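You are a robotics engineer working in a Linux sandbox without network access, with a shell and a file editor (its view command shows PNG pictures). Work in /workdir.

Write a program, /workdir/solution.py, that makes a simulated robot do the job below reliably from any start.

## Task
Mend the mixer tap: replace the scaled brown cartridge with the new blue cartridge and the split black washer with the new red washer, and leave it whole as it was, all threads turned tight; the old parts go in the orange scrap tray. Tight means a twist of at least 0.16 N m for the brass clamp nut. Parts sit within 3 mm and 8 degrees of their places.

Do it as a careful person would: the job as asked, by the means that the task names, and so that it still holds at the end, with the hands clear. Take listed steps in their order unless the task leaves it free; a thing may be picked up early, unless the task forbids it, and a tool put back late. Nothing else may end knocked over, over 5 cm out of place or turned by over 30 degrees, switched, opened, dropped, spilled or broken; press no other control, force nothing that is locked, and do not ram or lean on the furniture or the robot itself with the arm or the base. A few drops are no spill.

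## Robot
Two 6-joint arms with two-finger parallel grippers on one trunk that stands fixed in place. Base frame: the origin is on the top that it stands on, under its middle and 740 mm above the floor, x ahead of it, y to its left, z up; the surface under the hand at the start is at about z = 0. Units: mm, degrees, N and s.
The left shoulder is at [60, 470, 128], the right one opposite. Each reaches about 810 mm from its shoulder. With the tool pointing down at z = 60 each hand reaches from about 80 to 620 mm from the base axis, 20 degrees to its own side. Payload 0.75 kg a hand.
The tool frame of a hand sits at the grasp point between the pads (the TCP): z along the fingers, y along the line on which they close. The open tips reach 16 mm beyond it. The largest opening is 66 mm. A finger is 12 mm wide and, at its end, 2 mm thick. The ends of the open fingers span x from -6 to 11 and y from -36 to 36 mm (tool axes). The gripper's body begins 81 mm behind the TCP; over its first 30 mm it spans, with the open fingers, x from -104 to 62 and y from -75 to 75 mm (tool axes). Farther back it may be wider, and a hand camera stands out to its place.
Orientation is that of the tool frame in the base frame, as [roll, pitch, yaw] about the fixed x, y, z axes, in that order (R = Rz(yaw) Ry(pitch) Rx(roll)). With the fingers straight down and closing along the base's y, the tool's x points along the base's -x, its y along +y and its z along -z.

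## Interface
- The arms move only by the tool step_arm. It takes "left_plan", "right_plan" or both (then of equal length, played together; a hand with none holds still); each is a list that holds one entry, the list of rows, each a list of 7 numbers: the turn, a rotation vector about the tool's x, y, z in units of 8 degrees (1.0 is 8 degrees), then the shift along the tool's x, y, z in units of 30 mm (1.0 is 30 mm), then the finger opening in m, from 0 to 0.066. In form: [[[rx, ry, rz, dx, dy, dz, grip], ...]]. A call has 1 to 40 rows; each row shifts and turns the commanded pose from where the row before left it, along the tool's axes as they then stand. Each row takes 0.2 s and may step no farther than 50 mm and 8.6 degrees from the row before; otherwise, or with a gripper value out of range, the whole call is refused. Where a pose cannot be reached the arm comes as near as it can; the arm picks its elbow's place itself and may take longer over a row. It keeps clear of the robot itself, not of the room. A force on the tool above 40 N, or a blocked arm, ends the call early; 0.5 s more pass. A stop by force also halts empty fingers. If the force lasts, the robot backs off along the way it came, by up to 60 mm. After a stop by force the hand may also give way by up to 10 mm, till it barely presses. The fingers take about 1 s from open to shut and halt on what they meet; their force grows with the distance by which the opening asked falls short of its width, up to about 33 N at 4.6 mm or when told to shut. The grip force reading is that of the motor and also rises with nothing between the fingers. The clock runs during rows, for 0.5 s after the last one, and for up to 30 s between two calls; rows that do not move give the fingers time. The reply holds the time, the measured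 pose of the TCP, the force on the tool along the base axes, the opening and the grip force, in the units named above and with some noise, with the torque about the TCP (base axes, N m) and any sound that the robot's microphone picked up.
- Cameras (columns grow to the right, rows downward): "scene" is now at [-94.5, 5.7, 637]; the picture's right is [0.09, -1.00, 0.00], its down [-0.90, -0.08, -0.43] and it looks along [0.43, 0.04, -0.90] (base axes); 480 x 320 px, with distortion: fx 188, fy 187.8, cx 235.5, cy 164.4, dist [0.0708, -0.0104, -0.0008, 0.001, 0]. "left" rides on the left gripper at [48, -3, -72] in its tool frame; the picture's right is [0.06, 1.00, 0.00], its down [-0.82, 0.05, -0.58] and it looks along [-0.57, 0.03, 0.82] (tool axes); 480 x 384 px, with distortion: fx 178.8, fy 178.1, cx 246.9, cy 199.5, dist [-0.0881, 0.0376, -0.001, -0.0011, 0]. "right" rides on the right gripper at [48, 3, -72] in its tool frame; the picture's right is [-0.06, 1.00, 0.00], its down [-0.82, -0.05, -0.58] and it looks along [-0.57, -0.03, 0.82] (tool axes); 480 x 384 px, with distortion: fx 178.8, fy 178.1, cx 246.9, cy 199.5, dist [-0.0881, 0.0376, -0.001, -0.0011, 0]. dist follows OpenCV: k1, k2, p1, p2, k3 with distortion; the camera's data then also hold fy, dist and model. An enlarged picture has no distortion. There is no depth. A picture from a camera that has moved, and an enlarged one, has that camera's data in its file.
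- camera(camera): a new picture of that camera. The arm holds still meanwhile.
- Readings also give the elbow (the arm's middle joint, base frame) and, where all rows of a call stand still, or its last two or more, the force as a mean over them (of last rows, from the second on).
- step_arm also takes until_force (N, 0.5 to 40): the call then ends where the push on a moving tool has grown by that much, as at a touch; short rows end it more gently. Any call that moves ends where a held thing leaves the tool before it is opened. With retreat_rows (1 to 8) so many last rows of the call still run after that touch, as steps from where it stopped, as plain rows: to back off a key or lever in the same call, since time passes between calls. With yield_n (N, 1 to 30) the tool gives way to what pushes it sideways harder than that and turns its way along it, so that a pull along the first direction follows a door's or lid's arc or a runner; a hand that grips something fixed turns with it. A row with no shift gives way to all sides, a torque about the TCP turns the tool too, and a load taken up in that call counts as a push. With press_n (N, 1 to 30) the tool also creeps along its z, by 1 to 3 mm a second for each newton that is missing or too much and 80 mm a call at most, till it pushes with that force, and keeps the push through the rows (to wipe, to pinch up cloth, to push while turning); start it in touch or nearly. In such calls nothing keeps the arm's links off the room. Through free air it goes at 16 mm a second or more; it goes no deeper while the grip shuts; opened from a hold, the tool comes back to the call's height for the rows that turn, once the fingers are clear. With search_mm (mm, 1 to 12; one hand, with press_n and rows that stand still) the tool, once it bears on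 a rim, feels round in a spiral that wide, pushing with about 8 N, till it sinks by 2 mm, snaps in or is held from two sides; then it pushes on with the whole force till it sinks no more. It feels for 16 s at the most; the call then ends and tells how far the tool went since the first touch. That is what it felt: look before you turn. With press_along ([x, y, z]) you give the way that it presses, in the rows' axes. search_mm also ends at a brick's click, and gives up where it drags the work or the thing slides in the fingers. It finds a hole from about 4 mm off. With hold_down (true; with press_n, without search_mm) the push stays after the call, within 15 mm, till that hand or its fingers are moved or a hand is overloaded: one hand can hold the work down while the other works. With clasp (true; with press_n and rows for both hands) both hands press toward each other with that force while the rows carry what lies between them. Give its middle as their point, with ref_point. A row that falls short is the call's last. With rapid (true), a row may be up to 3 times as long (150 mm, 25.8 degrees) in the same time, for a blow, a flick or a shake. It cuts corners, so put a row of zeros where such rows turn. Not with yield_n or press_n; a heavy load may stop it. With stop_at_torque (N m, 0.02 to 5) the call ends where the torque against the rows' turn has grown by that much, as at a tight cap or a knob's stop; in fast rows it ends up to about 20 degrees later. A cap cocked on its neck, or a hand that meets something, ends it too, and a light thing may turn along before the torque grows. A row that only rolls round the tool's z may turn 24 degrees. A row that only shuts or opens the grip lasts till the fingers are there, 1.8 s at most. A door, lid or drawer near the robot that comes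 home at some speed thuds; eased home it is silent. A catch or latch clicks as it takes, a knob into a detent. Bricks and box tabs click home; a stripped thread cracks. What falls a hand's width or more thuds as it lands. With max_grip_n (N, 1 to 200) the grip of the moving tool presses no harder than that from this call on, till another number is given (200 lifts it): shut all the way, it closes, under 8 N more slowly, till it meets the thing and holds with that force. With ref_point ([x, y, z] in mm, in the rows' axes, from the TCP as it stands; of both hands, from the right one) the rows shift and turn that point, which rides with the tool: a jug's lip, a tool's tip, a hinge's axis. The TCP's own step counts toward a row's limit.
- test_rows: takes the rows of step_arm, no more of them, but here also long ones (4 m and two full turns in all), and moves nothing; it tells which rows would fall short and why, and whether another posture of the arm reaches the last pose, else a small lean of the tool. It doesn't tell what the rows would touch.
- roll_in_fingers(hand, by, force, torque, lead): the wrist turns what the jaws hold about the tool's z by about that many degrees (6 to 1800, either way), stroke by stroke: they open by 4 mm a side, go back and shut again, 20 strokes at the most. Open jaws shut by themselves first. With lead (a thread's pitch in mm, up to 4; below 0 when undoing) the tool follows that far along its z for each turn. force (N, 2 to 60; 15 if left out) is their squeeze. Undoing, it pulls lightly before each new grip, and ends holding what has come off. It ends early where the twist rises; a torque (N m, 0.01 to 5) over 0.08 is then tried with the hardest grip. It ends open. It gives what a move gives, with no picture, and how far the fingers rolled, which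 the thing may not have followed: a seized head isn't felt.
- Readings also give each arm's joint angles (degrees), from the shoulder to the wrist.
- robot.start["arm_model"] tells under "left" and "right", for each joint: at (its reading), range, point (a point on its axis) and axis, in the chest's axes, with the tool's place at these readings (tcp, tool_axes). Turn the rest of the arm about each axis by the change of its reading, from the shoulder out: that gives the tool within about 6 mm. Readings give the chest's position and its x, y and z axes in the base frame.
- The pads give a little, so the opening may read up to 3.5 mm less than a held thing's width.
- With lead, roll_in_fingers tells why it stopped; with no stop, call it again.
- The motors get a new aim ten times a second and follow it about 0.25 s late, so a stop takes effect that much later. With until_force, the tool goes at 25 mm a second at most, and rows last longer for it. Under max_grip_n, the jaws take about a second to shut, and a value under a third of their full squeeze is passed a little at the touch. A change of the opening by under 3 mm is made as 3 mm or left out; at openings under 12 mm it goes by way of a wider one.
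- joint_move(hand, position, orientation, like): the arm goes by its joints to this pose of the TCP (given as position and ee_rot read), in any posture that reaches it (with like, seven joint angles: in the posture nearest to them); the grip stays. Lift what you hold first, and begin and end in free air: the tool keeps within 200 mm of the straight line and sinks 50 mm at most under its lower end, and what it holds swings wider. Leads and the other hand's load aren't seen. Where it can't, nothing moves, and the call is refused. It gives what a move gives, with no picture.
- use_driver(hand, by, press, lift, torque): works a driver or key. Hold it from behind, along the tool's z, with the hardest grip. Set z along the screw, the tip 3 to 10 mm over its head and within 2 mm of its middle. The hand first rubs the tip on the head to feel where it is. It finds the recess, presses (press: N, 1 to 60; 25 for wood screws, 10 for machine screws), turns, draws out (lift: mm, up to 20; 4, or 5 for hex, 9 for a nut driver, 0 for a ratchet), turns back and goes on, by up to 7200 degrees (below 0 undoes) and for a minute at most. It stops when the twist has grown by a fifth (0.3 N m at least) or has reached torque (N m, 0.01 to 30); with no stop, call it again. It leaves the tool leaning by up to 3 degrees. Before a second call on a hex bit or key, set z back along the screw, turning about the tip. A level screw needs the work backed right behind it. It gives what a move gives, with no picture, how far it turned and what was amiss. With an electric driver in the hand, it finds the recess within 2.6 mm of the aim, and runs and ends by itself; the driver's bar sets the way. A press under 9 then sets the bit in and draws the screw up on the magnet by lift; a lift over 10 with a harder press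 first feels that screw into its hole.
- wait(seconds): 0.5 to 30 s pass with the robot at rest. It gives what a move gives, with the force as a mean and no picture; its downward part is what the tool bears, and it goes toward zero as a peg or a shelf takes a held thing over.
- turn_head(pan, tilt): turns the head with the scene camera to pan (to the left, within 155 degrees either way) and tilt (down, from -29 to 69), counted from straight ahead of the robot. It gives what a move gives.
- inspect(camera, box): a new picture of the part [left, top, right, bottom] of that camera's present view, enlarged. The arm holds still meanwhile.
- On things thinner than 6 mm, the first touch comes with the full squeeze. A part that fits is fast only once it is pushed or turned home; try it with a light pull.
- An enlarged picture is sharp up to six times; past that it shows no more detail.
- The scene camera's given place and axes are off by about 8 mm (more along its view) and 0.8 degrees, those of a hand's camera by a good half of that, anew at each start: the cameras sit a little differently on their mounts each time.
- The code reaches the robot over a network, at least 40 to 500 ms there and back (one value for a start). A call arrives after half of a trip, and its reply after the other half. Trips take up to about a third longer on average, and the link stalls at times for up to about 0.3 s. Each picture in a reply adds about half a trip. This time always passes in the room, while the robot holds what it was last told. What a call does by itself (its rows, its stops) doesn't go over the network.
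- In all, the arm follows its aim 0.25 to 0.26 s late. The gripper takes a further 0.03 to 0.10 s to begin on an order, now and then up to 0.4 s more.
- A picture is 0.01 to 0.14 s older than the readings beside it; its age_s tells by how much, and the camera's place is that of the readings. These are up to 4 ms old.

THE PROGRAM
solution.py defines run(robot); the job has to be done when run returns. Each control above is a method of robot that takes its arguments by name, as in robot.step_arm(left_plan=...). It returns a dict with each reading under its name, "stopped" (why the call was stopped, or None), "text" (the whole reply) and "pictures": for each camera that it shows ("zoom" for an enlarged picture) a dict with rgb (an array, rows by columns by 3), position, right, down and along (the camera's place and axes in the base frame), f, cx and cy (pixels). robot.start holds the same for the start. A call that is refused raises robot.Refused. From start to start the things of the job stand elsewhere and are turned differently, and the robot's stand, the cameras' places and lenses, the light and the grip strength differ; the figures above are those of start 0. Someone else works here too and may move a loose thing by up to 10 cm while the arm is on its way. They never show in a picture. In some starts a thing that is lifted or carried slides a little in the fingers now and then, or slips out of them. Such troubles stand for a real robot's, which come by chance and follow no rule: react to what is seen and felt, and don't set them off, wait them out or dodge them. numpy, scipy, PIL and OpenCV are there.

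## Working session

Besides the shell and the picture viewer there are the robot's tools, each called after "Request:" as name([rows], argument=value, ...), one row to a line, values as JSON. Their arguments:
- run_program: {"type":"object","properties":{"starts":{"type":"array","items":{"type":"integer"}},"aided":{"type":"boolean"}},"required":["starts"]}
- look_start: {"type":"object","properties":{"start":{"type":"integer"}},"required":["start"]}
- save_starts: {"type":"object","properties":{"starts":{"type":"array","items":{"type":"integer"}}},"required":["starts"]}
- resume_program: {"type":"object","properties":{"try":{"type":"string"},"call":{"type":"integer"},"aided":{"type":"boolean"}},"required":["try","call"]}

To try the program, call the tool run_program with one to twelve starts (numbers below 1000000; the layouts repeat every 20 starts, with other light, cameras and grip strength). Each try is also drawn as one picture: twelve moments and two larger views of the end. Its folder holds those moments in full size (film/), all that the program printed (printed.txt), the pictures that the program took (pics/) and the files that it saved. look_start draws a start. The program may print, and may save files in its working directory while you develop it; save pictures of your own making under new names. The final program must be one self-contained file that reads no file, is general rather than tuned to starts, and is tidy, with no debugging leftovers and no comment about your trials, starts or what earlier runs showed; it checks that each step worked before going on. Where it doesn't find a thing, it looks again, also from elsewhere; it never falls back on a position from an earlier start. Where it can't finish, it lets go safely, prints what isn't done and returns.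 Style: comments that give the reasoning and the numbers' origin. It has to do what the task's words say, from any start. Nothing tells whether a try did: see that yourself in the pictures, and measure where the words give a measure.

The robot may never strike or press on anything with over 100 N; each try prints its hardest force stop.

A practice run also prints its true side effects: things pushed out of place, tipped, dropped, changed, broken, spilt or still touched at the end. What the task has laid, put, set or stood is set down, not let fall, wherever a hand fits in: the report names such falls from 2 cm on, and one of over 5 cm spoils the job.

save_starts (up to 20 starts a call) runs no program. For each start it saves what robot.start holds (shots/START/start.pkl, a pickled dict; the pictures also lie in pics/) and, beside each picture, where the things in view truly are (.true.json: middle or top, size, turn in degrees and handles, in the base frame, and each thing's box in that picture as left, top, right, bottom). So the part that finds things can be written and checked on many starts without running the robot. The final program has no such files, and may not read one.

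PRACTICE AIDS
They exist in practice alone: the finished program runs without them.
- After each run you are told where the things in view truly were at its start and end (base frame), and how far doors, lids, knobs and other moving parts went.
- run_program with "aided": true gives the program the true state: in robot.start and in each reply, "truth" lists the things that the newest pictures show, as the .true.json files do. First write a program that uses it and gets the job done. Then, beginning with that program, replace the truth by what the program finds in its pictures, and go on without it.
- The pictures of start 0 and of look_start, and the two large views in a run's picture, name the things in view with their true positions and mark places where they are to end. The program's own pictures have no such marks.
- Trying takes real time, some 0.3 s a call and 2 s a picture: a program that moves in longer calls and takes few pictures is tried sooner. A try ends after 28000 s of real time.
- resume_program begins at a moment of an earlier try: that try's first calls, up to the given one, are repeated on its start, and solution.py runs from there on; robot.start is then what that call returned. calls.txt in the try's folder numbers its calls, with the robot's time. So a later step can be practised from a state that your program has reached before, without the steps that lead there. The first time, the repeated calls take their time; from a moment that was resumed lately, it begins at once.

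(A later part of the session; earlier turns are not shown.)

```bash
cd /workdir && sed -n 1,420p s5_job.py
```

```text
# ---------------------------------------------------------------------------------------------
# Finding, picking and placing
# ---------------------------------------------------------------------------------------------

CRUISE = 205.0                                # at this height of the TCP a held part clears the tap
ALL_ROUND = range(-180, 180, 15)


class Bench:
    """The two arms, the cameras and all that is known of the things on the table."""

    def __init__(self, robot):
        self.robot = robot
        self.arms = [Arm(robot, "right"), Arm(robot, "left")]
        self.handle = Part("handle", HANDLE, 22, 21, 135, 3, ("blue", 0.08, 21, 8, 50),
                           twists=(0, -25, 25, 180), lever=83)
        self.shroud = Part("shroud", cap_shape(25.5, 10.25, 44.5, "any"), 25.5, 44.5, 86, 12,
                           ("dark", 0.2, 44, 120, 600))
        self.nut = Part("nut", cap_shape(21.5, 9.75, 39, "brass"), 21.5, 39, 88.5, 9, ("brass", 0.2, 35, 700, 3500))
        self.old_washer = Part("old washer", washer_shape("dark"), 15.5, 8, 116, 2, ("dark", 0.3, 6, 250, 1100), 8)
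        self.old_cartridge = Part("old cartridge", cartridge_shape("brass"), 15, 82, 66, 36,
                                  ("brass", 0.2, 75, 30, 400))
        self.washer = Part("new washer", washer_shape("red"), 15.5, 8, 116, 2, ("red", 0.25, 6, 200, 1100), 5)
        self.cartridge = Part("new cartridge", cartridge_shape("blue"), 15, 82, 66, 20, ("blue", 0.15, 33, 250, 2500),
                              twists=(0, -15, 15, -30, 30, -45, 45, 180, -150, 150))
        self.tray = Part("tray", TRAY, 0.1, 25, 0, 0, ("orange", 0.35, 24, 9000, 26000))
        self.tray.cloud = np.concatenate([oblong(75, 55, 14) + UP * z for z in (12, 25)])
        self.room = Room([self.handle, self.shroud, self.nut, self.old_washer, self.old_cartridge,
                          self.washer, self.cartridge, self.tray])
        self.busy = None                      # the arm that is out over the table
        self.tap = {}                         # the tap's pose as each arm reads it
        self.lens, self.aside = None, np.eye(3)

    # -- moving about --

    def travel(self, arm, p, R, within=2.0):
        """Up, across at the cruising height, and down to p; the other arm gets out of the way."""
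        if self.busy not in (None, arm):
            self.rest(self.busy)
        self.busy = arm
        if np.hypot(*(p - arm.p)[:2]) > 20 or np.abs(angles(R @ arm.R.T)).max() > 20:
            z = max(CRUISE, min(p[2], arm.p[2]))
            if arm.p[2] < z - 8:
                arm.move(at_height(arm.p, z))
            # The hand's body needs 160 mm from the post to turn.
            for place, axes in ((arm.p, arm.R), (p, R)):
                distance = np.hypot(place[0], place[1])
                if distance < 150:
                    arm.move(at_height(place * 160 / distance, z), axes)
            arm.move(at_height(p, max(z, p[2])), R)
        if arm.p[2] > p[2] + 40:              # a long move may end 8 mm off
            arm.settle(at_height(p, arm.p[2]), R, 4)
            arm.move(p + UP * 10, R)
        arm.settle(p, R, within)

    def rest(self, arm):
        """To the arm's own side, where it is clear of the work and of the scene camera's view."""
        self.busy = arm
        self.travel(arm, np.array([190.0, np.sign(arm.shoulder[1]) * 340, 250]), upright(0), 6)
        self.busy = None

    # -- looking --

    def scene(self, points):
        R, p = self.aside @ camera_axes(self.lens), np.array(self.lens["position"], float)
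        picture = self.robot.inspect(camera="scene", box=frame(self.lens, R, p, points))["pictures"]["zoom"]
        return View(picture, R, p)

    def measure(self, arm, shape, guess, reach, shift, tilt=0.4, yaw=0.01, yaws=(0,), heights=(0,), axes=np.eye(3)):
        """Takes a picture of a shape that is within reach of the guess, and fits it."""
        edges = guess(shape.outline((arm.p + arm.R @ arm.eye_p - guess.p) @ guess.R)[0])
        view = arm.look(np.concatenate([edges + step for step in block((0, 0), reach + 3, -3, 3)]))
        return fit(view, shape, search(view, shape, guess, reach, heights, yaws), shift, tilt, yaw, axes)

    def check_camera(self, arm):
        """The fingers show how the camera really sits on the hand."""
        arm.fingers(WIDE)
        view = arm.look(Pose(arm.p, arm.R)([[x, y, z] for x in (-8, 8) for y in (-44, 44) for z in (-10, 22)]))
        view.hand = None
        pose = fit(view, FINGERS, search(view, FINGERS, Pose(arm.p, arm.R), 11, range(-9, 10, 3)), 4, 0.45, 0.45)
        if pose.match < 0.8:
            raise Trouble("the %s camera does not show its fingers" % arm.side)
        arm.eye_R, arm.eye_p = pose.R.T @ view.R, (view.p - pose.p) @ pose.R

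    def check_wrist(self, arm, tap):
        """Sights the dots on the tap from several places, which gives its pose and the wrist's skew."""
        dots, sights = tap([DOT_X, 0, 156]), []
        home = at_height(arm.shoulder - dots, 0)
        near = max(0.0, np.linalg.norm(home) - 525)          # the reach at the cruising height
        home /= np.linalg.norm(home)
        for back, aside, z in ((40, 0, 270), (5, 40, 205), (5, -40, 205), (0, 0, 190), (60, 0, 205), (20, 0, 240)):
            if len(sights) == 4:
                break
            p = at_height(dots + home * (near + back) + np.cross(UP, home) * aside, z)
            # The camera looks between the fingers, so it has to be on the side away from the dots.
            away = p - dots + home * 15
            self.travel(arm, p, upright(np.degrees(np.arctan2(-away[1], -away[0]))), 4)
            view = arm.look(block(dots, 22 if sights else 45, 146, 166))
            pairs = dot_pairs(view, 156)
            if len(pairs) == 1:
                sights.append((arm.p, arm.q, np.c_[(pairs[0] - view.centre) / view.f, [1, 1]]))
                dots = view.on_level(pairs[0], 156).mean(0)

        def misses(x):
            result = [x[:3] * 0.03]           # a skew of 3 degrees weighs as a miss of 0.1 mm
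            for p, q, rays in sights:
                R = arm.chain(q + np.r_[0, 0, 0, x[:3]])[1]
                local = ((x[3:6] + np.outer([1, -1], [x[6], x[7], 0]) - p) @ R - arm.eye_p) @ arm.eye_R
                result.append((local - rays * local[:, 2:])[:, :2].ravel())
            return np.concatenate(result)

        solved = least_squares(misses, np.r_[0, 0, 0, dots, tap.R[:2, 1] * DOT_Y])
        if len(sights) < 4 or solved.fun.std() > 0.8:
            raise Trouble("the %s camera cannot sight the tap" % arm.side)
        arm.skew[3:], dots, half = solved.x[:3], solved.x[3:6], at_height(solved.x[6:], 0)
        arm.note_pose(arm.p, arm.read_R, arm.q)
        self.tap[arm] = under_dots(dots + half, dots - half, 156)
        return solved.fun.std()

    def tiles(self, z):
        """Enlarged scene pictures that cover the table in reach, its middle first."""
        for x, y in ((260, 0), (260, -260), (260, 260), (60, -130), (60, 130), (460, -130), (460, 130)):
            yield self.scene([[x + a, y + b, z] for a in (-125, 125) for b in (-160, 160)])

    def survey(self):
        for arm in self.arms:
            self.rest(arm)
        self.robot.turn_head(pan=0, tilt=60)
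        self.lens = self.robot.camera(camera="scene")["pictures"]["scene"]
        for view in self.tiles(156):
            pairs = dot_pairs(view, 156)
            if pairs:                         # the leaflet shows such dots too, but stands farther off
                dots = min((view.on_level(pair, 156) for pair in pairs), key=lambda pair: pair[0][0])
                break
        else:
            raise Trouble("the tap is not in sight")
        tap = under_dots(*dots, 156)
        self.room.add_tap(tap)
        # The right arm does the fitting, unless the tap is near the end of its reach only.
        right, left = (arm.overreach(tap([0, 0, 160])) for arm in self.arms)
        self.main, self.helper = self.arms[::-1] if right > max(left + 35, -10) else self.arms
        for arm in (self.helper, self.main):
            self.check_camera(arm)
            self.check_wrist(arm, tap)
        self.rest(self.main)
        tap = self.tap[self.main]
        self.room.add_tap(tap)
        # The scene camera sits a little askew; the dots, whose place is now known, show by how much.
        self.aside = Rotation.align_vectors([tap([DOT_X, 0, 156]) - view.p], [dots.mean(0) - view.p])[0].as_matrix()
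        view = self.scene([[x, y, 0] for x in (20, 620) for y in (-420, 420)])
        pose = search(view, LEAFLET, Pose(tap([-170, 0, 0]), tap.R), 260, yaws=range(-32, 33, 4))
        if pose.match > 0.5:
            self.room.add_leaflet(search(view, LEAFLET, pose, 25, yaws=range(-3, 4)))
        for thing in (self.tray, self.washer, self.cartridge):
            thing.pose = next(iter(self.candidates(view, thing)), None)

    def candidates(self, view, part):
        """Where patches of the part's cue lie on the table, the largest first."""
        tint, level, z, least, most = part.cue
        found = []
        for middle, count, pixels in view.blobs(tint, level, 8):
            p = view.on_level(middle, z)[0]
            area = count / view.scale(p) ** 2
            if not (least < area < most and 0 < p[0] < 600 and abs(p[1]) < 520):
                continue
            pose = Pose(at_height(p, 0), match=area)
            if part is self.tray:
                centre, (a, b), yaw = cv2.minAreaRect(np.float32(view.on_level(pixels, z)[:, :2]))
                pose = Pose(at_height(centre, 0), spin(yaw + 90 * (b > a)), area)
            elif self.tray.pose and (np.abs((p - self.tray.pose.p) @ self.tray.pose.R)[:2] < (85, 65)).all():
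                continue
            # What is drawn on the leaflet seems to lie under it.
            if "leaflet" not in self.room.fixed or self.hidden_by_leaflet(view, p) is False:
                found.append(pose)
        return sorted(found, key=lambda pose: -pose.match)

    def hidden_by_leaflet(self, view, p):
        sheet = self.room.fixed["leaflet"]
        return bool(np.linalg.norm(view.project(sheet) - view.project(p), axis=1).min() < 10 * view.scale(p))

    def overlook(self, arm, pose, yaw=0.0, back=0.0):
        """Brings the hand over a place at the cruising height, turned as near to yaw as is safe."""
        options = []
        for twist in ALL_ROUND:
            R = upright(yaw + twist)
            p = at_height(pose.p + R[:, 0] * back, CRUISE)
            options.append((p, arm.in_reach(p, R), abs(twist) / 6))
        self.travel(arm, *(self.room.best(arm, options, arm.grip) or min(options, key=lambda o: o[2])[:2]), 5)

    def confirm(self, arm, part, guess):
        """The part's pose if the hand camera finds it standing near the guess, else None."""
        self.overlook(arm, guess, wrap(guess.yaw + 180) if part is self.handle else 0.0)
        if part is self.handle:
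            view = arm.look(block(guess.p, 45, 0, 25))
            pairs = dot_pairs(view, guess.p[2] + 21)
            if not pairs:
                return None
            guess = under_dots(*view.on_level(pairs[0], guess.p[2] + 21), 21)
        square = part.height > 80
        pose = self.measure(arm, part.shape, guess, 3 if part is self.handle else 22, (5, 5, 4),
                            yaw=8 if square or part in (self.handle, self.tray) else 0.01,
                            yaws=range(-45, 45, 10) if square else (0,))
        if pose.match < 0.4:
            return None
        return self.front_of_cartridge(arm, pose) if part is self.cartridge else pose

    def front_of_cartridge(self, arm, pose):
        """The square stem leaves four ways for the rib to point; each view shows two at best."""
        first = pose.yaw % 90 - 45
        for twist in (0, 180, 90, -90):
            self.overlook(arm, pose, wrap(first + twist), 45)
            pose = self.measure(arm, self.cartridge.shape, pose, 6, (3, 3, 2), yaw=8)
            view = arm.look(block(pose.p, 22, 0, 60))
            mark = search(view, MARK, pose, 0.1, yaws=[way + step for way in range(0, 360, 90) for step in (-4, 0, 4)])
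            if mark.match > 0.55:
                return Pose(pose.p, mark.R)
        return None

    def locate(self, arm, part):
        """Finds a part where it was last seen or, if someone has moved it, wherever it is now."""
        pose = part.pose and self.confirm(arm, part, part.pose)
        if not pose:
            raise Trouble("the %s is not in sight" % part.name)
        part.pose = pose

    # -- handling --

    def grasp(self, arm, part, pose, tips, pitches=(0,), without=(), pad=PAD_X):
        """The best hand pose to take a part with the fingertips that far above its foot, or None."""
        options = []
        for twist in part.twists or ALL_ROUND:
            yaw = twist + (pose.yaw + 180 if part.twists else 0)
            for pitch in pitches:
                R = upright(yaw) @ turn([0, pitch, 0])
                tip = pose.p + UP * (tips + 5 * abs(np.sin(np.radians(pitch))))
                options.append((tip - R @ [pad, 0, TIP], R, abs(pitch) * 0.8 + abs(twist) / (15 if part.twists else 45)))
        return self.room.best(arm, options, self.ajar(part), [part, *without])

    @staticmethod
    def ajar(part):
        return min(WIDE, 2 * part.radius + 18)

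    def grip(self, arm, part, pose):
        """Shuts the fingers on a part that stands at pose."""
        arm.fingers(0, part.squeeze)
        if not part.least_width < arm.opening < 2 * part.radius + 2.5:
            arm.fingers(self.ajar(part))
            raise Trouble("the fingers did not close on the " + part.name)
        part.held = Pose((pose.p - arm.p) @ arm.R * [1, 0, 1], arm.R.T @ pose.R)
        arm.holding = part

    def let_go(self, arm):
        part, arm.holding = arm.holding, None
        arm.move(arm.p, arm.R, push=0)        # or the hand would spring on as it opens
        arm.fingers(self.ajar(part))

    def in_hand(self, arm):
        """Sees how the held part lies in the fingers; it can slide, and swing about their tips."""
        part = arm.holding
        shape = part.shape
        if part.squeeze < 200:
            shape = washer_shape(part.cue[0], max(0.0, 2 * part.radius - arm.opening - 0.5))
            part.held.R = Rotation.align_vectors([part.held.R[:, 2]], [-UP])[0].as_matrix() @ FINGERS_DOWN
        hand = Pose(arm.p, arm.R)
        guess = Pose(hand(part.held.p), arm.R @ part.held.R)
        pose = self.measure(arm, shape, guess, 3, (2, 0.5, 2), (1.5, 4), 3 if part.twists else 0.01, axes=arm.R)
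        if pose.match < 0.3:
            raise Trouble("it is not clear how the %s lies in the fingers" % part.name)
        part.held = Pose((pose.p - arm.p) @ arm.R, arm.R.T @ pose.R)

    def hand_for(self, arm, pose, keyed, without=()):
        """The best hand pose that brings the held part to pose, or None."""
        part, options = arm.holding, []
        for twist in (0,) if keyed else ALL_ROUND:
            R = spin(twist) @ pose.R @ part.held.R.T
            options.append((pose.p - R @ part.held.p, R, abs(heading(R @ FINGERS_DOWN)) / 45))
        return self.room.best(arm, options, self.ajar(part), [part, *without])

    def pick(self, arm, part):
        arm.fingers(WIDE)
        self.locate(arm, part)
        hand = self.grasp(arm, part, part.pose, part.tips, range(-24, 25, 8))
        if hand is None:
            raise Trouble("there is no room to take the " + part.name)
        p, R = hand
        self.travel(arm, p + UP * min(part.height - part.tips + 18, 50), R)
        pose = self.measure(arm, part.shape, part.pose, 6, (3, 3, 3), yaw=3 if part.twists else 0.01)
        if pose.match < 0.4:
            raise Trouble("the %s has gone from under the hand" % part.name)
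        p, part.pose = p + pose.p - part.pose.p, pose
        arm.fingers(self.ajar(part))
        arm.settle(p + UP * 5, R, 1.5)
        arm.settle(p, R, 0.8)
        self.grip(arm, part, pose)
        part.pose = None
        arm.move(arm.p + UP * 30, pace=10)

    def put(self, arm, pose):
        """Stands the held part on the surface at pose."""
        part = arm.holding
        self.in_hand(arm)
        hand = self.hand_for(arm, pose, part is self.handle)
        if hand is None:
            raise Trouble("there is no room to put the %s down" % part.name)
        p, R = hand
        self.travel(arm, p + UP * 12, R)
        # Down in steps of 2 mm (8 N where the arm is stiffest), till the hand no longer follows.
        for height in range(4, -13, -2):
            before = arm.p[2]
            arm.move(p + UP * height, R, pace=4, push=0)
            if before - arm.p[2] < 0.8 and arm.p[2] > p[2] + height + 1.5:
                break
        hand = Pose(arm.p, arm.R)
        part.pose = Pose(hand(part.held.p), spin(heading(arm.R @ part.held.R)))
        self.let_go(arm)
        arm.move(arm.p + UP * (part.height - part.tips + 15), pace=15)


# ---------------------------------------------------------------------------------------------
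# The job
# ---------------------------------------------------------------------------------------------

class Job(Bench):

    def at_tap(self, arm, z):
        tap = self.tap[arm]
        return Pose(tap.p + UP * z, tap.R)

    def see_on_tap(self, arm, shape, foot, top, **options):
        """Hovers over the tap with the hand empty, and measures a shape whose origin is at foot."""
        guess = self.at_tap(arm, foot)
        arm.fingers(WIDE)
        self.travel(arm, self.at_tap(arm, max(top + TIP + 8, 150)).p, upright(guess.yaw + 180), 1.5)
        return self.measure(arm, shape, guess, 4, **{"shift": (2, 2, 2), **options})

    def pull_off(self, arm, part, pose, tips):
        p, R = self.grasp(arm, part, pose, tips, range(-8, 9, 4), ["tap"], 1.0 if part is self.nut else PAD_X)
        arm.fingers(self.ajar(part))
        self.travel(arm, p, R, 0.8)
        if part is self.nut:
            self.unscrew(arm, p, pose)
        else:
            self.grip(arm, part, pose)
        clear = (102 if part is self.old_cartridge else 152) - part.seat
        arm.move(p + UP * (clear + 4), R, pace=5)
        arm.settle(p + UP * (clear + 6), R, 2)

    def roll(self, arm, by):
        count = int(abs(by) / 22) + 1
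        arm.aim[5] += by * arm.way
        arm.send([[0.0, 0.0, by / count / 8, 0.0, 0.0, 0.0, arm.grip / 1000]] * count + arm.still(1))

    def stroke_start(self, arm, p, roll):
        """Turns the open hand over p till its last joint reads roll."""
        self.roll(arm, (roll - arm.q[5]) * arm.way)
        arm.settle(p, arm.yaw, 1.2)

    def unscrew(self, arm, p, pose):
        nut = self.nut
        for stroke in range(12):
            self.stroke_start(arm, p, 135 * arm.way)
            self.grip(arm, nut, pose)
            self.roll(arm, -270)
            if stroke >= 4:                   # the thread has about 3.3 turns
                low = arm.p[2]
                arm.move(arm.p + UP * 10, pace=4)
                if arm.p[2] > low + 6:
                    arm.move(p + UP * 3, arm.yaw, pace=4)
                    self.let_go(arm)
                    break
            self.let_go(arm)
        else:
            raise Trouble("the nut does not come loose")
        arm.settle(p, pose.yaw + 180, 0.8)
        self.grip(arm, nut, Pose(pose.p + UP * 5, pose.R))

    def park(self, part):
        arm, tap = self.main, self.tap[self.main]
        pose = self.see_on_tap(arm, part.shape, part.seat, max(148, part.seat + part.height),
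                               yaw=2 if part.twists else 0.01)
        if pose.match < 0.35:
            raise Trouble("the %s is not seen on the tap" % part.name)
        part.seated = pose
        self.pull_off(arm, part, pose, part.tips)
        try:
            relay = self.room.spot(self.cartridge, self.arms, tap.p, tap.R)
        except Trouble:
            relay = None
        self.put(arm, self.room.spot(part, [arm], tap.p, tap.R, relay))

    def scrap(self, part, end):
        def reaches(arm):
            return arm.overreach(self.at_tap(arm, 150).p) < 0 and arm.overreach(self.tray.pose.p + UP * 60) < -30
        arm = next(filter(reaches, (self.main, self.helper)), self.main)
        pose = self.see_on_tap(arm, cartridge_shape("brass", 58), 66, 148, shift=(2, 2, 1), yaw=2)
        self.pull_off(arm, part, Pose(pose.p + UP * (part.seat - 66), pose.R), max(part.tips, 3))
        if not reaches(arm):
            tap = self.tap[arm]
            self.put(arm, self.room.spot(part, self.arms, tap.p, tap.R))
            arm = self.helper
            self.pick(arm, part)
        self.locate(arm, self.tray)
        self.put(arm, Pose(self.tray.pose([end * 30, 0, 4])))

    def fetch(self, part):
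        arm, tap = self.main, self.tap[self.main]
        if self.grasp(arm, part, part.pose, part.tips, range(-16, 17, 8)) is None:
            self.pick(self.helper, part)
            self.put(self.helper, self.room.spot(part, self.arms, tap.p, tap.R))
        self.pick(arm, part)

    def slide_on(self, part, seat, entry, steps):
        """Lowers the held part from entry towards its seat; steps are (height above it, push)."""
        arm = self.main
        keyed = bool(part.twists)
        self.in_hand(arm)
        p, R = self.hand_for(arm, seat, keyed, ["tap"])
        self.travel(arm, p + UP * (entry + 8), R)
        for nudge in ((0, 0), (0, 0), (1.2, 0), (-1.2, 0), (0, 1.2), (0, -1.2)):
            self.in_hand(arm)
```

```bash
cd /workdir && sed -n '421,$p' s5_job.py; cat dev.py ov.py dv.py
```

```text
            p, R = self.hand_for(arm, Pose(seat([*nudge, 0]), seat.R), keyed, ["tap"])
            arm.settle(p + UP * (entry + 3), R, 0.5)
            for height, push in steps:
                arm.move(p + UP * height, R, pace=4, push=push)
                if arm.p[2] > p[2] + height + 3:
                    break
            else:
                return p, R
            arm.move(p + UP * (entry + 6), R, pace=5)
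        raise Trouble("the %s does not go on" % part.name)

    def press(self, p, R, pushes):
        arm = self.main
        for push in pushes:
            arm.move(p, R, pace=4, push=push)
            if "snap" in arm.text:
                return True
        return False

    def rise(self):
        self.let_go(self.main)
        self.main.move(at_height(self.main.p, self.at_tap(self.main, 180).p[2]), pace=15)

    def fit_cartridge(self):
        arm, part = self.main, self.cartridge
        neck = self.see_on_tap(arm, NECK, 0, 98)
        seat = Pose(neck.p + UP * part.seat, self.tap[arm].R)
        self.fetch(part)
        p, R = self.slide_on(part, seat, 33, ((29, 2), (24, 5), (18, 6)))
        self.let_go(arm)
        # The fingers take it again higher up, or they would meet the neck.
        arm.settle(p + UP * 36, R, 1)
        self.grip(arm, part, Pose(seat.p + UP * 18, seat.R))
        arm.move(p + UP * 27, R, pace=4, push=6)
        self.press(p + UP * 18, R, (6, 10, 15))
        self.rise()
        self.stem = self.see_on_tap(arm, cartridge_shape("blue", 33), 66, 148, yaw=3)

    def fit_washer(self):
        arm, part = self.main, self.washer
        self.fetch(part)
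        p, R = self.slide_on(part, Pose(self.stem.p + UP * 50, self.stem.R), 32, ((19, 0), (11, 1), (6, 1), (1, 2)))
        self.press(p + UP, R, (5,))
        self.rise()
        self.see_on_tap(arm, part.shape, 116, 148, tilt=4)

    def fit_nut(self):
        arm, part = self.main, self.nut
        self.fetch(part)
        p, R = self.slide_on(part, part.seated, 60, ((44, 0), (33, 0), (24, 0), (15, 0), (9, 1), (5, 3)))
        self.press(p + UP * 5, R, (5,))
        self.let_go(arm)
        p = part.seated.p + UP * (part.tips + TIP + 3)
        for stroke in range(10):
            self.stroke_start(arm, p, -135 * arm.way)
            self.grip(arm, part, part.seated)
            arm.move(arm.p, arm.R, push=3)
            self.roll(arm, 270)
            twist = arm.twist
            arm.holding = None
            arm.fingers(self.ajar(part))
            if abs(twist) > 0.25:
                break
        arm.move(self.at_tap(arm, 180).p, pace=15)
        self.see_on_tap(arm, part.shape, part.seat, 148)

    def fit_shroud(self):
        arm, part = self.main, self.shroud
        self.fetch(part)
        p, R = self.slide_on(part, part.seated, 62, ((46, 0), (37, 1), (25, 1), (13, 1), (4, 2)))
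        self.press(p, R, (6, 12, 18, 24))
        self.rise()
        self.see_on_tap(arm, part.shape, part.seat, 148)
        self.stem = self.see_on_tap(arm, cartridge_shape("blue", 58), 66, 148, shift=(2, 2, 1), yaw=3)

    def fit_handle(self):
        arm, part = self.main, self.handle
        self.fetch(part)
        p, R = self.slide_on(part, Pose(at_height(self.stem.p, part.seated.p[2]), self.stem.R), 13, ((10, 2), (6, 3)))
        self.press(p, R, (4, 8, 14, 20, 26))
        self.rise()
        self.see_on_tap(arm, part.shape, part.seat, 156, yaw=3)

    def run(self):
        self.survey()
        for part in (self.handle, self.shroud, self.nut):
            self.park(part)
        self.scrap(self.old_washer, 1)
        self.scrap(self.old_cartridge, -1)
        self.fit_cartridge()
        self.fit_washer()
        self.fit_nut()
        self.fit_shroud()
        self.fit_handle()
        self.rest(self.main)


def run(robot):
    Job(robot).run()

# ======== dev hooks ========
import pickle,time,traceback,sys,functools
np.set_printoptions(precision=1,suppress=True,linewidth=250,floatmode='fixed')
LOG=open('log.txt','w');MOV=open('moves.txt','w');REC=[];ST=dict(t=0,depth=0,n=0,truth={},path=[])
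def log(*a): print('%4d %5.0f'%(ST['n'],ST['t']),' '*ST['depth'],*a,file=LOG,flush=True)
def short(x):
    if isinstance(x,Part):return x.name
    if isinstance(x,Arm):return x.side[0]
    if isinstance(x,Pose):return 'P%s y%.0f t%.1f m%.2f'%(x.p,x.yaw,x.tilt,x.match)
    if isinstance(x,np.ndarray):return str(x) if x.ndim==1 else 'R%.0f'%heading(x@FINGERS_DOWN)
    if isinstance(x,(Shape,View)):return ''
    if isinstance(x,(tuple,list)):return '('+' '.join(short(y) for y in x)+')'
    if isinstance(x,float):return '%.2f'%x
    return str(x)[:40]
def trace(cls,name):
    f=getattr(cls,name)
    @functools.wraps(f)
    def g(self,*a,**k):
        log('>',name,*[short(x) for x in a]);ST['depth']+=1;ST['path'].append(name+':'+','.join(x.name for x in a if isinstance(x,Part)))
        try:r=f(self,*a,**k)
        except Exception as e:log('!!',name,type(e).__name__,e);raise
        finally:ST['depth']-=1;ST['path'].pop()
        if r is not None:log('<',name,short(r))
        return r
    setattr(cls,name,g)
for c in(Bench,Job):
    for n,f in list(vars(c).items()):
        if callable(f) and not isinstance(f,staticmethod) and n not in('__init__','travel','scene','measure','tiles','candidates','hidden_by_leaflet','overlook','grasp','hand_for','at_tap','roll','stroke_start','run','attempt','on_table','free_of'):trace(c,n)
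_fit=fit
def vd(view):return dict(rgb=view.rgb.astype(np.uint8),f=view.f,centre=view.centre,R=view.R,p=view.p,hand=view.hand)
def fit(view,shape,pose,*a,**k):
    r=_fit(view,shape,pose,*a,**k)
    REC.append(dict(v=vd(view),shape=shape.__dict__,guess=ST.get('guess',pose).__dict__.copy(),start=pose.__dict__.copy(),pose=r.__dict__.copy(),args=a,kw=k,path='/'.join(ST['path']),n=ST['n'],truth=ST['truth'],opt=ST.get('opt')))
    g=ST.pop('guess',pose);log('fit#%d'%(len(REC)-1),'s%.2f'%pose.match,short(r),'d',r.p-g.p,'rot',angles(r.R@g.R.T))
    return r
_measure=Bench.measure
def measure(self,arm,shape,guess,*a,**k):ST['guess']=guess;ST['opt']=(a,k);return _measure(self,arm,shape,guess,*a,**k)
Bench.measure=measure
_look=Arm.look
def look(self,*a):
    p0=self.p;v=_look(self,*a);print(ST['n'],self.side[0],'look drift',self.p-p0,file=MOV,flush=True);ST['last']=v;return v
Arm.look=look
_search=search
def search(view,shape,pose,*a,**k):
    r=_search(view,shape,pose,*a,**k)
    if shape in(MARK,LEAFLET):
        REC.append(dict(v=vd(view),shape=shape.__dict__,guess=pose.__dict__.copy(),start=pose.__dict__.copy(),pose=r.__dict__.copy(),args=a,kw=k,path='/'.join(ST['path'])+'/search',n=ST['n'],truth=ST['truth']));log('search#%d'%(len(REC)-1),short(r))
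    return r
_move=Arm.move
def move(self,p,yaw=None,pace=30.,push=None,**k):
    p0=self.p;_move(self,p,yaw,pace,push,**k)
    R=self.in_reach(np.array(p),upright(yaw) if np.ndim(yaw)==0 else yaw) if yaw is not None else self.R
    print(ST['n'],self.side[0],'to',np.array(p),'d',p-p0,'err',self.p-p,'rot',angles(self.R@R.T),'push',push,'F',self.force,'lag',np.array2string(self.aim-self.q,precision=2),file=MOV,flush=True)
    if push is not None:log('push',push,'to',np.array(p),'err',self.p-p,'F',self.force,'op',self.opening)
Arm.move=move
_fingers=Arm.fingers
def fingers(self,o,f=None):
    p0=self.p;_fingers(self,o,f);print(ST['n'],self.side[0],'fingers',o,'drift',self.p-p0,file=MOV,flush=True)
    if o==0:log('shut',self.side[0],self.opening,'at',self.p,'yaw %.0f'%self.yaw)
Arm.fingers=fingers
_roll=Job.roll
def roll(self,arm,by):
    _roll(self,arm,by)
    if arm.grip==0:log('roll',round(by),'twist',arm.twist,'p',arm.p,'F',arm.force,'q5 %.1f aim %.1f'%(arm.q[5],arm.aim[5]),'op',arm.opening)
Job.roll=roll
class Spy:
    def __init__(self,r):self._r=r;self.start=r.start;self.Refused=r.Refused
    def __getattr__(self,n):
        f=getattr(self._r,n)
        def g(**k):
            r=f(**k);ST['n']+=1;ST['t']=r.get('time_s',ST['t'])
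            if r.get('stopped'):log('STOP',r['stopped'])
            for l in r['text'].split('\n'):
                if 'heard' in l:log('HEARD',l[:150])
            if r.get('truth') and r.get('pictures'):
                for t in r['truth']:
                    if 'centre' in t:
                        o=ST['truth'].get(t['name']);ST['truth']={**ST['truth'],t['name']:t}
                        if o is None or np.abs(np.subtract(o['centre'],t['centre'])).max()>0.5 or o['tilt']!=t['tilt']:log('    T',t['name'],t['centre'],'y',t['yaw'],'t',t['tilt'],t['foot_top_z'])
            return r
        return g
_run=run
def run(robot):
    t=time.time()
    try:_run(Spy(robot))
    except Exception:log('Traceback',traceback.format_exc()[-1200:]);print('EXC',traceback.format_exc().split('\n')[-2])
    finally:pickle.dump(REC,open('rec.pkl','wb'));log('END real %.0f'%(time.time()-t))
# ov.py RUNDIR [filter|ids] : overlay sheet of recorded fits
from dv import *
def load(d):return pickle.load(open(d+'/rec.pkl','rb'))
def P(d):return Pose(d['p'],d['R'],d['match'])
def S(d):s=Shape();s.__dict__.update(d);return s
if __name__=='__main__':
    ims=[]
    for d in sorted(glob.glob('runs/'+sys.argv[1])):
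        for k,r in enumerate(load(d)):
            a=sys.argv[2]
            if (a[0].isdigit() and any(int(x.split('-')[0])<=k<=int(x.split('-')[-1]) for x in a.split(','))) or (not a[0].isdigit() and __import__('re').search(a,r['path'])):
                ims.append(draw(mk(r['v']),S(r['shape']),P(r['pose']),text='%s #%d %.2f %s'%(d.split('start')[1],k,r['pose']['match'],r['path'].split('/')[-1][:22])))
    cols=int(sys.argv[3]) if len(sys.argv)>3 else 6
    print(len(ims));sheet(ims[:30],cols,min(1,3.9/cols))
# offline helpers on top of the solution's sources
import glob,pickle,json,sys,os
exec(open('/workdir/s1_arm.py').read())
exec(open('/workdir/s2_view.py').read())
if os.path.exists('/workdir/s3_parts.py'):exec(open('/workdir/s3_parts.py').read())
np.set_printoptions(precision=2,suppress=True,linewidth=220,floatmode='fixed')
def mk(d):
    v=View(dict(rgb=d['rgb'],f=d['f'],cx=d['centre'][0],cy=d['centre'][1]),d['R'],d['p']);v.hand=d['hand'];return v
def scene(p): return View(p,camera_axes(p),np.array(p['position'],float))
def draw(v,shape=None,pose=None,gamma=.7,text='',k=1):
    im=np.uint8(np.clip((v.rgb/255)**gamma*255,0,255))
    if k!=1:im=cv2.resize(im,None,fx=k,fy=k,interpolation=cv2.INTER_CUBIC)
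    im=np.ascontiguousarray(im)
    if shape is not None:
        for s,p in zip(*((shape,pose) if isinstance(shape,list) else ([shape],[pose]))):
            _,px,n,t=visible_edges(v,s,p)
            for u,tt in zip(px,t):cv2.circle(im,tuple(np.round(((u+.5)*k-.5)*8).astype(int)),6,(255,255,0) if tt=='any' else (0,255,0),-1,cv2.LINE_AA,3)
    if text:cv2.putText(im,text,(3,16),0,.55,(0,255,255),1,cv2.LINE_AA)
    return im
def sheet(ims,cols,scale=1.,out='/tmp/m.png'):
    h=max(i.shape[0] for i in ims);w=max(i.shape[1] for i in ims);M=np.zeros((h*((len(ims)+cols-1)//cols),w*cols,3),np.uint8)
    for k,i in enumerate(ims):M[k//cols*h:k//cols*h+i.shape[0],k%cols*w:k%cols*w+i.shape[1]]=i
    cv2.imwrite(out,cv2.resize(M,None,fx=scale,fy=scale,interpolation=cv2.INTER_AREA)[...,::-1])
```

```bash
cd /workdir; ls runs | tail -20; cat runs/026_start0/log.txt | cut -c1-200
```

```text
017_start0
018_start0
019_start0
020_start0
021_start0
022_start100
022_start104
023_start101
023_start104
023_start105
023_start107
023_start108
023_start112
023_start114
023_start116
023_start118
023_start119
024_start0
025_start0
026_start0
   0     0  > survey
   0     0   > rest r
   1     2   > rest l
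   4     6       T new blue cartridge [202.0, -143.0, 41.0] y 46.0 t 0 [0.0, 82.0]
   4     6       T new red washer [108.0, -177.0, 4.0] y 168.0 t 0 [0.0, 8.0]
   4     6       T chrome shroud [230.0, 0.0, 108.0] y -90.0 t 0 [86.0, 131.0]
   4     6       T mixer handle [199.0, 0.0, 145.0] y -90.0 t 0 [135.0, 156.0]
   4     6       T orange scrap tray [151.0, 247.0, 13.0] y -124.0 t 0 [0.0, 25.0]
   4     6       T leaflet [530.0, -131.0, 133.0] y -79.0 t 0 [0.0, 265.0]
   5     6   > check_camera l
   7     7    fit#0 s1.00 P[196.8 341.2 245.5] y-72 t179.0 m1.00 d [-0.1  0.5  0.2] rot [-0.1 -0.3 -0.5]
   7     7   > check_wrist l P[235.3  -4.2  -0.0] y-179 t0.0 m0.00
  17    22   < check_wrist 0.03
  17    22   > check_camera r
  19    23    fit#1 s1.00 P[ 184.4 -343.9  248.2] y-170 t179.4 m1.00 d [-0.3  0.2  0.9] rot [0.0 0.1 0.2]
  19    23   > check_wrist r P[235.3  -4.2  -0.0] y-179 t0.0 m0.00
  19    23    > rest l
  30    41   < check_wrist 0.17
  30    41   > rest r
  33    45   search#2 P[ 450.2 -146.1   -6.3] y-172 t0.0 m0.95
  33    45   search#3 P[ 442.7 -150.7   -6.3] y-169 t0.0 m0.93
  33    45  > park handle
  33    45   > see_on_tap r  135 156
  37    50    fit#4 s0.60 P[231.6  -2.7 132.6] y180 t0.6 m0.75 d [-1.3  1.1  3.9] rot [ 0.0 -0.6 -0.1]
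  37    50   < see_on_tap P[231.6  -2.7 132.6] y180 t0.6 m0.75
  37    50   > pull_off r handle P[231.6  -2.7 132.6] y180 t0.6 m0.75 3
  42    55    > grip r handle P[231.6  -2.7 132.6] y180 t0.6 m0.75
  43    56     shut r 43.1 at [235.6  -3.4 154.5] yaw -0
  44    58    HEARD heard: pop
  45    58   > put r P[ 260.0 -240.0    0.0] y180 t0.0 m0.00
  45    58    > in_hand r
  46    58         T mixer handle [199.0, 0.0, 168.0] y -90.0 t 1 [157.0, 180.0]
  46    58     fit#5 s0.72 P[232.6  -2.4 154.0] y-180 t2.8 m0.92 d [ 1.0  0.4 -1.8] rot [-0.1 -1.9  0.1]
  51    66    push 0 to [ 263.7 -240.0   27.3] err [0.1 0.3 0.8] F [1.3 1.1 4.2] op 43.1
  52    67    push 0 to [ 263.7 -240.0   25.3] err [-0.4  0.7 -0.7] F [-0.2  0.4  1.9] op 43.1
  53    68    push 0 to [ 263.7 -240.0   23.3] err [-0.3  0.2  0.8] F [-2.0 -1.0  1.5] op 43.1
  54    70    push 0 to [ 263.7 -240.0   21.3] err [-0.7 -0.1  1.4] F [-3.4 -2.5  7.2] op 43.1
  55    70    push 0 to [ 263.7 -240.0   19.3] err [-0.1  0.4  2.6] F [-2.7 -2.0 11.5] op 43.1
  56    72    push 0 to [ 263.7 -240.0   17.3] err [-0.1  0.4  4.3] F [-4.0 -4.7 18.0] op 43.1
  56    72    > let_go r
  57    72     push 0 to [ 263.6 -239.6   21.6] err [0.0 0.0 0.0] F [-3.0 -3.7  3.2] op 43.1
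  59    75  > park shroud
  59    75   > see_on_tap r  86 148
  64    81        T brass clamp nut [230.0, 0.0, 108.0] y -90.0 t 0 [89.0, 127.0]
  64    81        T mixer handle [228.0, -235.0, 11.0] y -90.0 t 0 [0.0, 21.0]
  64    81        T scaled brown cartridge [229.0, 0.0, 107.0] y -90.0 t 0 [66.0, 148.0]
  64    81        T split black washer [230.0, 0.0, 120.0] y -90.0 t 0 [116.0, 124.0]
  64    81    fit#6 s0.57 P[231.4  -3.6  84.4] y180 t0.5 m0.84 d [-1.5  0.2  4.7] rot [-0.4  0.3  0.0]
  64    81   < see_on_tap P[231.4  -3.6  84.4] y180 t0.5 m0.84
  64    81   > pull_off r shroud P[231.4  -3.6  84.4] y180 t0.5 m0.84 12
  67    84    > grip r shroud P[231.4  -3.6  84.4] y180 t0.5 m0.84
  68    85     shut r 50.0 at [234.5  -3.8 110.2] yaw -0
  69    89    HEARD heard: pop
  71    90   > put r P[ 330.0 -330.0    0.0] y180 t0.0 m0.00
  71    90    > in_hand r
  72    90         T chrome shroud [231.0, -1.0, 183.0] y -90.0 t 1 [160.0, 205.0]
  72    90     fit#7 s0.62 P[233.1  -3.9 158.3] y-180 t0.1 m0.86 d [ 0.6  0.4 -1.0] rot [ 0.4 -0.5  0.0]
  77    99    push 0 to [ 332.7 -330.1   30.3] err [-0.8 -0.1 -1.5] F [0.1 1.0 4.5] op 50.0
  78   100    push 0 to [ 332.7 -330.1   28.3] err [ 0.2  0.7 -0.3] F [-3.5 -2.4  3.0] op 50.0
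  79   101    push 0 to [ 332.7 -330.1   26.3] err [1.1 1.0 0.7] F [ 1.6 -0.2 12.8] op 50.0
  80   102    push 0 to [ 332.7 -330.1   24.3] err [1.1 1.1 2.4] F [-1.0  0.2 13.0] op 50.0
  80   102    > let_go r
  81   103     push 0 to [ 333.8 -329.0   26.7] err [0.0 0.0 0.0] F [ 1.1  0.8 10.7] op 50.0
  83   106  > park nut
  83   106   > see_on_tap r  88.50 148
  88   112        T chrome shroud [332.0, -326.0, 22.0] y -90.0 t 0 [0.0, 45.0]
  88   112    fit#8 s0.41 P[230.8  -3.5  89.2] y180 t0.2 m0.66 d [-2.1  0.3  6.9] rot [-0.1 -0.2  0.0]
  88   112   < see_on_tap P[230.8  -3.5  89.2] y180 t0.2 m0.66
  88   112   > pull_off r nut P[230.8  -3.5  89.2] y180 t0.2 m0.66 9
  91   116    > unscrew r [231.8  -3.5 114.2] P[230.8  -3.5  89.2] y180 t0.2 m0.66
  92   117     > grip r nut P[230.8  -3.5  89.2] y180 t0.2 m0.66
  93   118      shut r 42.6 at [233.4  -3.5 111.1] yaw -61
  94   122     roll -270 twist -0.08 p [233.8  -3.4 112.1] F [1.4 4.2 4.3] q5 -134.7 aim -135.1 op 42.6
  94   122     > let_go r
  95   123      push 0 to [233.8  -3.4 112.1] err [0.0 0.0 0.0] F [1.2 4.8 3.8] op 42.6
  98   129     > grip r nut P[230.8  -3.5  89.2] y180 t0.2 m0.66
  99   131      shut r 42.6 at [233.6  -4.1 114.2] yaw -61
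 100   134     roll -270 twist -0.02 p [232.7  -4.0 115.2] F [-0.3 -0.6 -1.6] q5 -134.6 aim -134.7 op 42.6
 100   134     > let_go r
 101   135      push 0 to [232.7  -4.0 115.2] err [0.0 0.1 0.0] F [-1.2 -2.8 -2.0] op 42.6
 104   141     > grip r nut P[230.8  -3.5  89.2] y180 t0.2 m0.66
 105   142      shut r 42.7 at [233.5  -3.3 114.5] yaw -61
 106   146     roll -270 twist -0.07 p [233.7  -3.5 115.0] F [ 0.5 -4.0  4.8] q5 -134.6 aim -135.3 op 42.7
 106   146     > let_go r
 107   147      push 0 to [233.7  -3.5 115.0] err [0.0 0.0 0.0] F [ -5.7 -15.6   1.0] op 42.7
 109   152     > grip r nut P[230.8  -3.5  89.2] y180 t0.2 m0.66
 110   153      shut r 42.7 at [233.4  -3.2 111.9] yaw -61
 111   156     roll -270 twist -0.07 p [233.6  -3.7 112.6] F [1.1 1.6 3.2] q5 -134.4 aim -134.9 op 42.7
 111   156     > let_go r
 112   158      push 0 to [233.6  -3.7 112.6] err [0.0 0.0 0.0] F [0.9 1.8 3.5] op 42.7
 114   162     > grip r nut P[230.8  -3.5  89.2] y180 t0.2 m0.66
 115   164      shut r 42.7 at [233.2  -3.2 111.4] yaw -61
 116   167     roll -270 twist -0.03 p [233.4  -4.0 112.0] F [-2.3 -8.5 -0.5] q5 -134.4 aim -134.8 op 42.7
 118   170     > let_go r
 119   171      push 0 to [231.4  -3.3 117.0] err [-0.3  0.0  0.3] F [ 5.0 11.6 -2.1] op 42.7
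 124   181     > grip r nut P[230.8  -3.5  94.2] y180 t0.2 m0.00
 125   182      shut r 42.7 at [231.8  -4.5 114.2] yaw -0
 127   186   > put r P[ 310.0 -150.0    0.0] y180 t0.0 m0.00
 127   186    > in_hand r
 128   186         T brass clamp nut [229.0, 0.0, 185.0] y 179.0 t 6 [164.0, 207.0]
 128   186         T split black washer [229.0, 0.0, 120.0] y -90.0 t 0 [116.0, 124.0]
 128   186     fit#9 s0.51 P[231.1  -2.9 165.0] y180 t5.4 m0.74 d [0.4 0.2 0.4] rot [-1.1 -4.9  0.0]
 133   193    push 0 to [ 312.5 -150.3   23.2] err [-0.2 -0.3 -0.9] F [1.0 0.4 4.3] op 42.7
 134   194    push 0 to [ 312.5 -150.3   21.2] err [0.1 0.3 0.4] F [-0.1 -1.8  4.0] op 42.7
 135   195    push 0 to [ 312.5 -150.3   19.2] err [-0.1  0.2  1.4] F [-6.9 -7.3  2.8] op 42.7
 136   196    push 0 to [ 312.5 -150.3   17.2] err [0.1 0.2 3.3] F [-2.4 -2.1 13.4] op 42.7
 136   196    > let_go r
 137   198     push 0 to [ 312.6 -150.1   20.5] err [ 0.1  0.0 -0.1] F [ 2.1  2.4 10.3] op 42.7
 139   200  > scrap old washer 1
 139   200   > see_on_tap l  66 148
 140   201    > rest r
 145   209    fit#10 s0.67 P[228.4   1.1  65.1] y-179 t0.0 m0.71 d [ 0.2 -0.3 -0.3] rot [-0.0 -0.0  1.2]
 145   209   < see_on_tap P[228.4   1.1  65.1] y-179 t0.0 m0.71
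 145   209   > pull_off l old washer P[228.4   1.1 115.1] y-179 t0.0 m0.00 3
 148   212    > grip l old washer P[228.4   1.1 115.1] y-179 t0.0 m0.00
 149   215     shut l 30.6 at [231.2   0.9 130.4] yaw 0
 151   218   > locate l tray
 151   218    > confirm l tray P[146.2 243.9   0.0] y56 t0.0 m16387.94
 154   221         T split black washer [148.0, 245.0, 200.0] y -90.0 t 1 [195.0, 204.0]
 154   221     fit#11 s0.85 P[147.4 250.0   0.6] y56 t0.1 m0.79 d [1.2 6.2 0.6] rot [ 0.1 -0.0 -0.2]
 154   221    < confirm P[147.4 250.0   0.6] y56 t0.1 m0.79
 154   221   > put l P[164.3 274.8   4.7] y0 t0.0 m0.00
 154   221    > in_hand l
 155   221         T split black washer [147.0, 245.0, 200.0] y -90.0 t 1 [195.0, 204.0]
 155   221     fit#12 s0.35 P[142.3 245.6 197.6] y0 t6.0 m0.70 d [-1.4  0.1  3.8] rot [ 0.4 -5.8  0.1]
 159   228    push 0 to [166.9 279.4  19.7] err [ 1.0 -0.6  1.1] F [ 0.3  2.0 13.9] op 30.5
 160   229    push 0 to [166.9 279.4  17.7] err [ 1.4 -1.2  2.9] F [ 1.0  2.8 24.0] op 30.6
 160   229    > let_go l
 161   230     push 0 to [168.3 278.2  20.6] err [ 0.1 -0.2  0.1] F [-2.8  6.5 16.6] op 30.6
 163   232  > scrap old cartridge -1
 163   232   > see_on_tap l  66 148
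 168   239        T scaled brown cartridge [228.0, 1.0, 107.0] y -90.0 t 1 [66.0, 149.0]
 168   239        T orange scrap tray [146.0, 251.0, 13.0] y -123.0 t 0 [0.0, 25.0]
 168   239    fit#13 s0.65 P[228.0   2.6  65.0] y-178 t0.1 m0.71 d [-0.1  1.2 -0.4] rot [-0.1 -0.0  2.4]
 168   239   < see_on_tap P[228.0   2.6  65.0] y-178 t0.1 m0.71
 168   239   > pull_off l old cartridge P[228.0   2.6  65.0] y-178 t0.1 m0.00 36
 172   244    > grip l old cartridge P[228.0   2.6  65.0] y-178 t0.1 m0.00
 173   246     shut l 28.6 at [232.8   1.6 115.5] yaw 0
 174   249   > locate l tray
 174   249    > confirm l tray P[147.4 250.0   0.6] y56 t0.1 m0.79
 177   252         T scaled brown cartridge [145.0, 249.0, 201.0] y -91.0 t 6 [158.0, 244.0]
 177   252         T split black washer [162.0, 279.0, 8.0] y -28.0 t 0 [4.0, 12.0]
 177   252     fit#14 s0.81 P[142.2 253.5   0.6] y56 t0.3 m0.76 d [-5.2  3.5  0.0] rot [ 0.1 -0.0  0.8]
 177   252    < confirm P[142.2 253.5   0.6] y56 t0.3 m0.76
 177   252   > put l P[125.6 228.5   4.5] y0 t0.0 m0.00
 177   252    > in_hand l
 178   252         T scaled brown cartridge [145.0, 250.0, 201.0] y -91.0 t 6 [158.0, 244.0]
 178   252     fit#15 s0.29 P[140.7 250.2 158.0] y-178 t1.5 m0.31 d [-1.9  2.0 -0.2] rot [-0.3  0.5 -0.0]
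 182   258    push 0 to [131.7 229.7  59.5] err [ 0.9 -0.3  0.1] F [-0.3 -1.6  5.2] op 28.8
 183   259    push 0 to [131.7 229.7  57.5] err [0.6 0.0 0.1] F [-0.2  1.1  4.7] op 28.8
 184   260    push 0 to [131.7 229.7  55.5] err [ 0.6 -1.5  1.8] F [ 3.3 -9.2 -2.0] op 28.8
 184   260    > let_go l
 185   261     push 0 to [132.3 228.2  57.3] err [-0.1 -0.1  0.4] F [ 2.8 -7.1 -5.3] op 28.8
 187   264  > fit_cartridge
 187   264   > see_on_tap r  0 98
 188   265    > rest l
 194   273    fit#16 s0.78 P[232.1  -3.6  -2.9] y180 t0.1 m1.00 d [-0.8  0.2  3.3] rot [-0.1 -0.1 -0.0]
 194   273   < see_on_tap P[232.1  -3.6  -2.9] y180 t0.1 m1.00
 194   273   > fetch new cartridge
 194   273    > pick r new cartridge
 195   274     > locate r new cartridge
 195   274      > confirm r new cartridge P[ 194.6 -144.3    0.0] y0 t0.0 m787.40
 198   277       fit#17 s0.88 P[ 203.0 -147.6   -3.7] y-25 t0.5 m0.72 d [ 8.3 -3.3 -3.7] rot [ -0.5  -0.0 -25.2]
 198   277       > front_of_cartridge r P[ 203.0 -147.6   -3.7] y-25 t0.5 m0.72
 200   278        fit#18 s0.60 P[ 204.5 -148.3   -3.6] y-29 t0.7 m0.67 d [ 1.5 -0.6  0.0] rot [-0.2 -0.1 -3.4]
 201   278        search#19 P[ 204.4 -148.0   -3.6] y-119 t0.7 m0.07
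 203   284        fit#20 s0.52 P[ 206.7 -146.7   -3.2] y-39 t0.4 m0.53 d [2.3 1.6 0.4] rot [  0.2   0.0 -10.6]
 204   284        search#21 P[ 206.6 -146.5   -3.2] y141 t0.4 m0.38
 206   288        fit#22 s0.64 P[ 206.2 -148.9   -3.1] y-53 t0.4 m0.72 d [-0.6 -2.2  0.1] rot [  0.0  -0.4 -14.2]
 207   288        search#23 P[ 206.1 -149.0   -3.1] y33 t0.4 m0.47
 209   294        fit#24 s0.64 P[ 205.0 -144.8   -3.5] y-56 t0.4 m0.76 d [-1.2  4.1 -0.4] rot [ 0.0  0.3 -2.2]
 210   294        search#25 P[ 204.9 -144.9   -3.5] y-146 t0.4 m0.46
 210   294      !! locate Trouble the new cartridge is not in sight
 210   294     !! pick Trouble the new cartridge is not in sight
 210   294    !! fetch Trouble the new cartridge is not in sight
 210   294   !! fit_cartridge Trouble the new cartridge is not in sight
 210   294  Traceback Traceback (most recent call last):
  File "solution.py", line 1277, in run
    try:_run(Spy(robot))
        ~~~~^^^^^^^^^^^^
  File "solution.py", line 1191, in run
    Job(robot).run()
    ~~~~~~~~~~~~~~^^
  File "solution.py", line 1182, in run
    self.fit_cartridge()
    ~~~~~~~~~~~~~~~~~~^^
  File "solution.py", line 1212, in g
    try:r=f(self,*a,**k)
          ~^^^^^^^^^^^^^
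  File "solution.py", line 1120, in fit_cartridge
    self.fetch(part)
    ~~~~~~~~~~^^^^^^
  File "solution.py", line 1212, in g
    try:r=f(self,*a,**k)
          ~^^^^^^^^^^^^^
  File "solution.py", line 1082, in fetch
    self.pick(arm, part)
    ~~~~~~~~~^^^^^^^^^^^
  File "solution.py", line 1212, in g
    try:r=f(self,*a,**k)
          ~^^^^^^^^^^^^^
  File "solution.py", line 953, in pick
    self.locate(arm, part)
    ~~~~~~~~~~~^^^^^^^^^^^
  File "solution.py", line 1212, in g
    try:r=f(self,*a,**k)
          ~^^^^^^^^^^^^^
  File "solution.py", line 895, in locate
    raise Trouble("the %s is not in sight" % part.name)
<run_path>.Trouble: the new cartridge is not in sight

 210   294  END real 167
```

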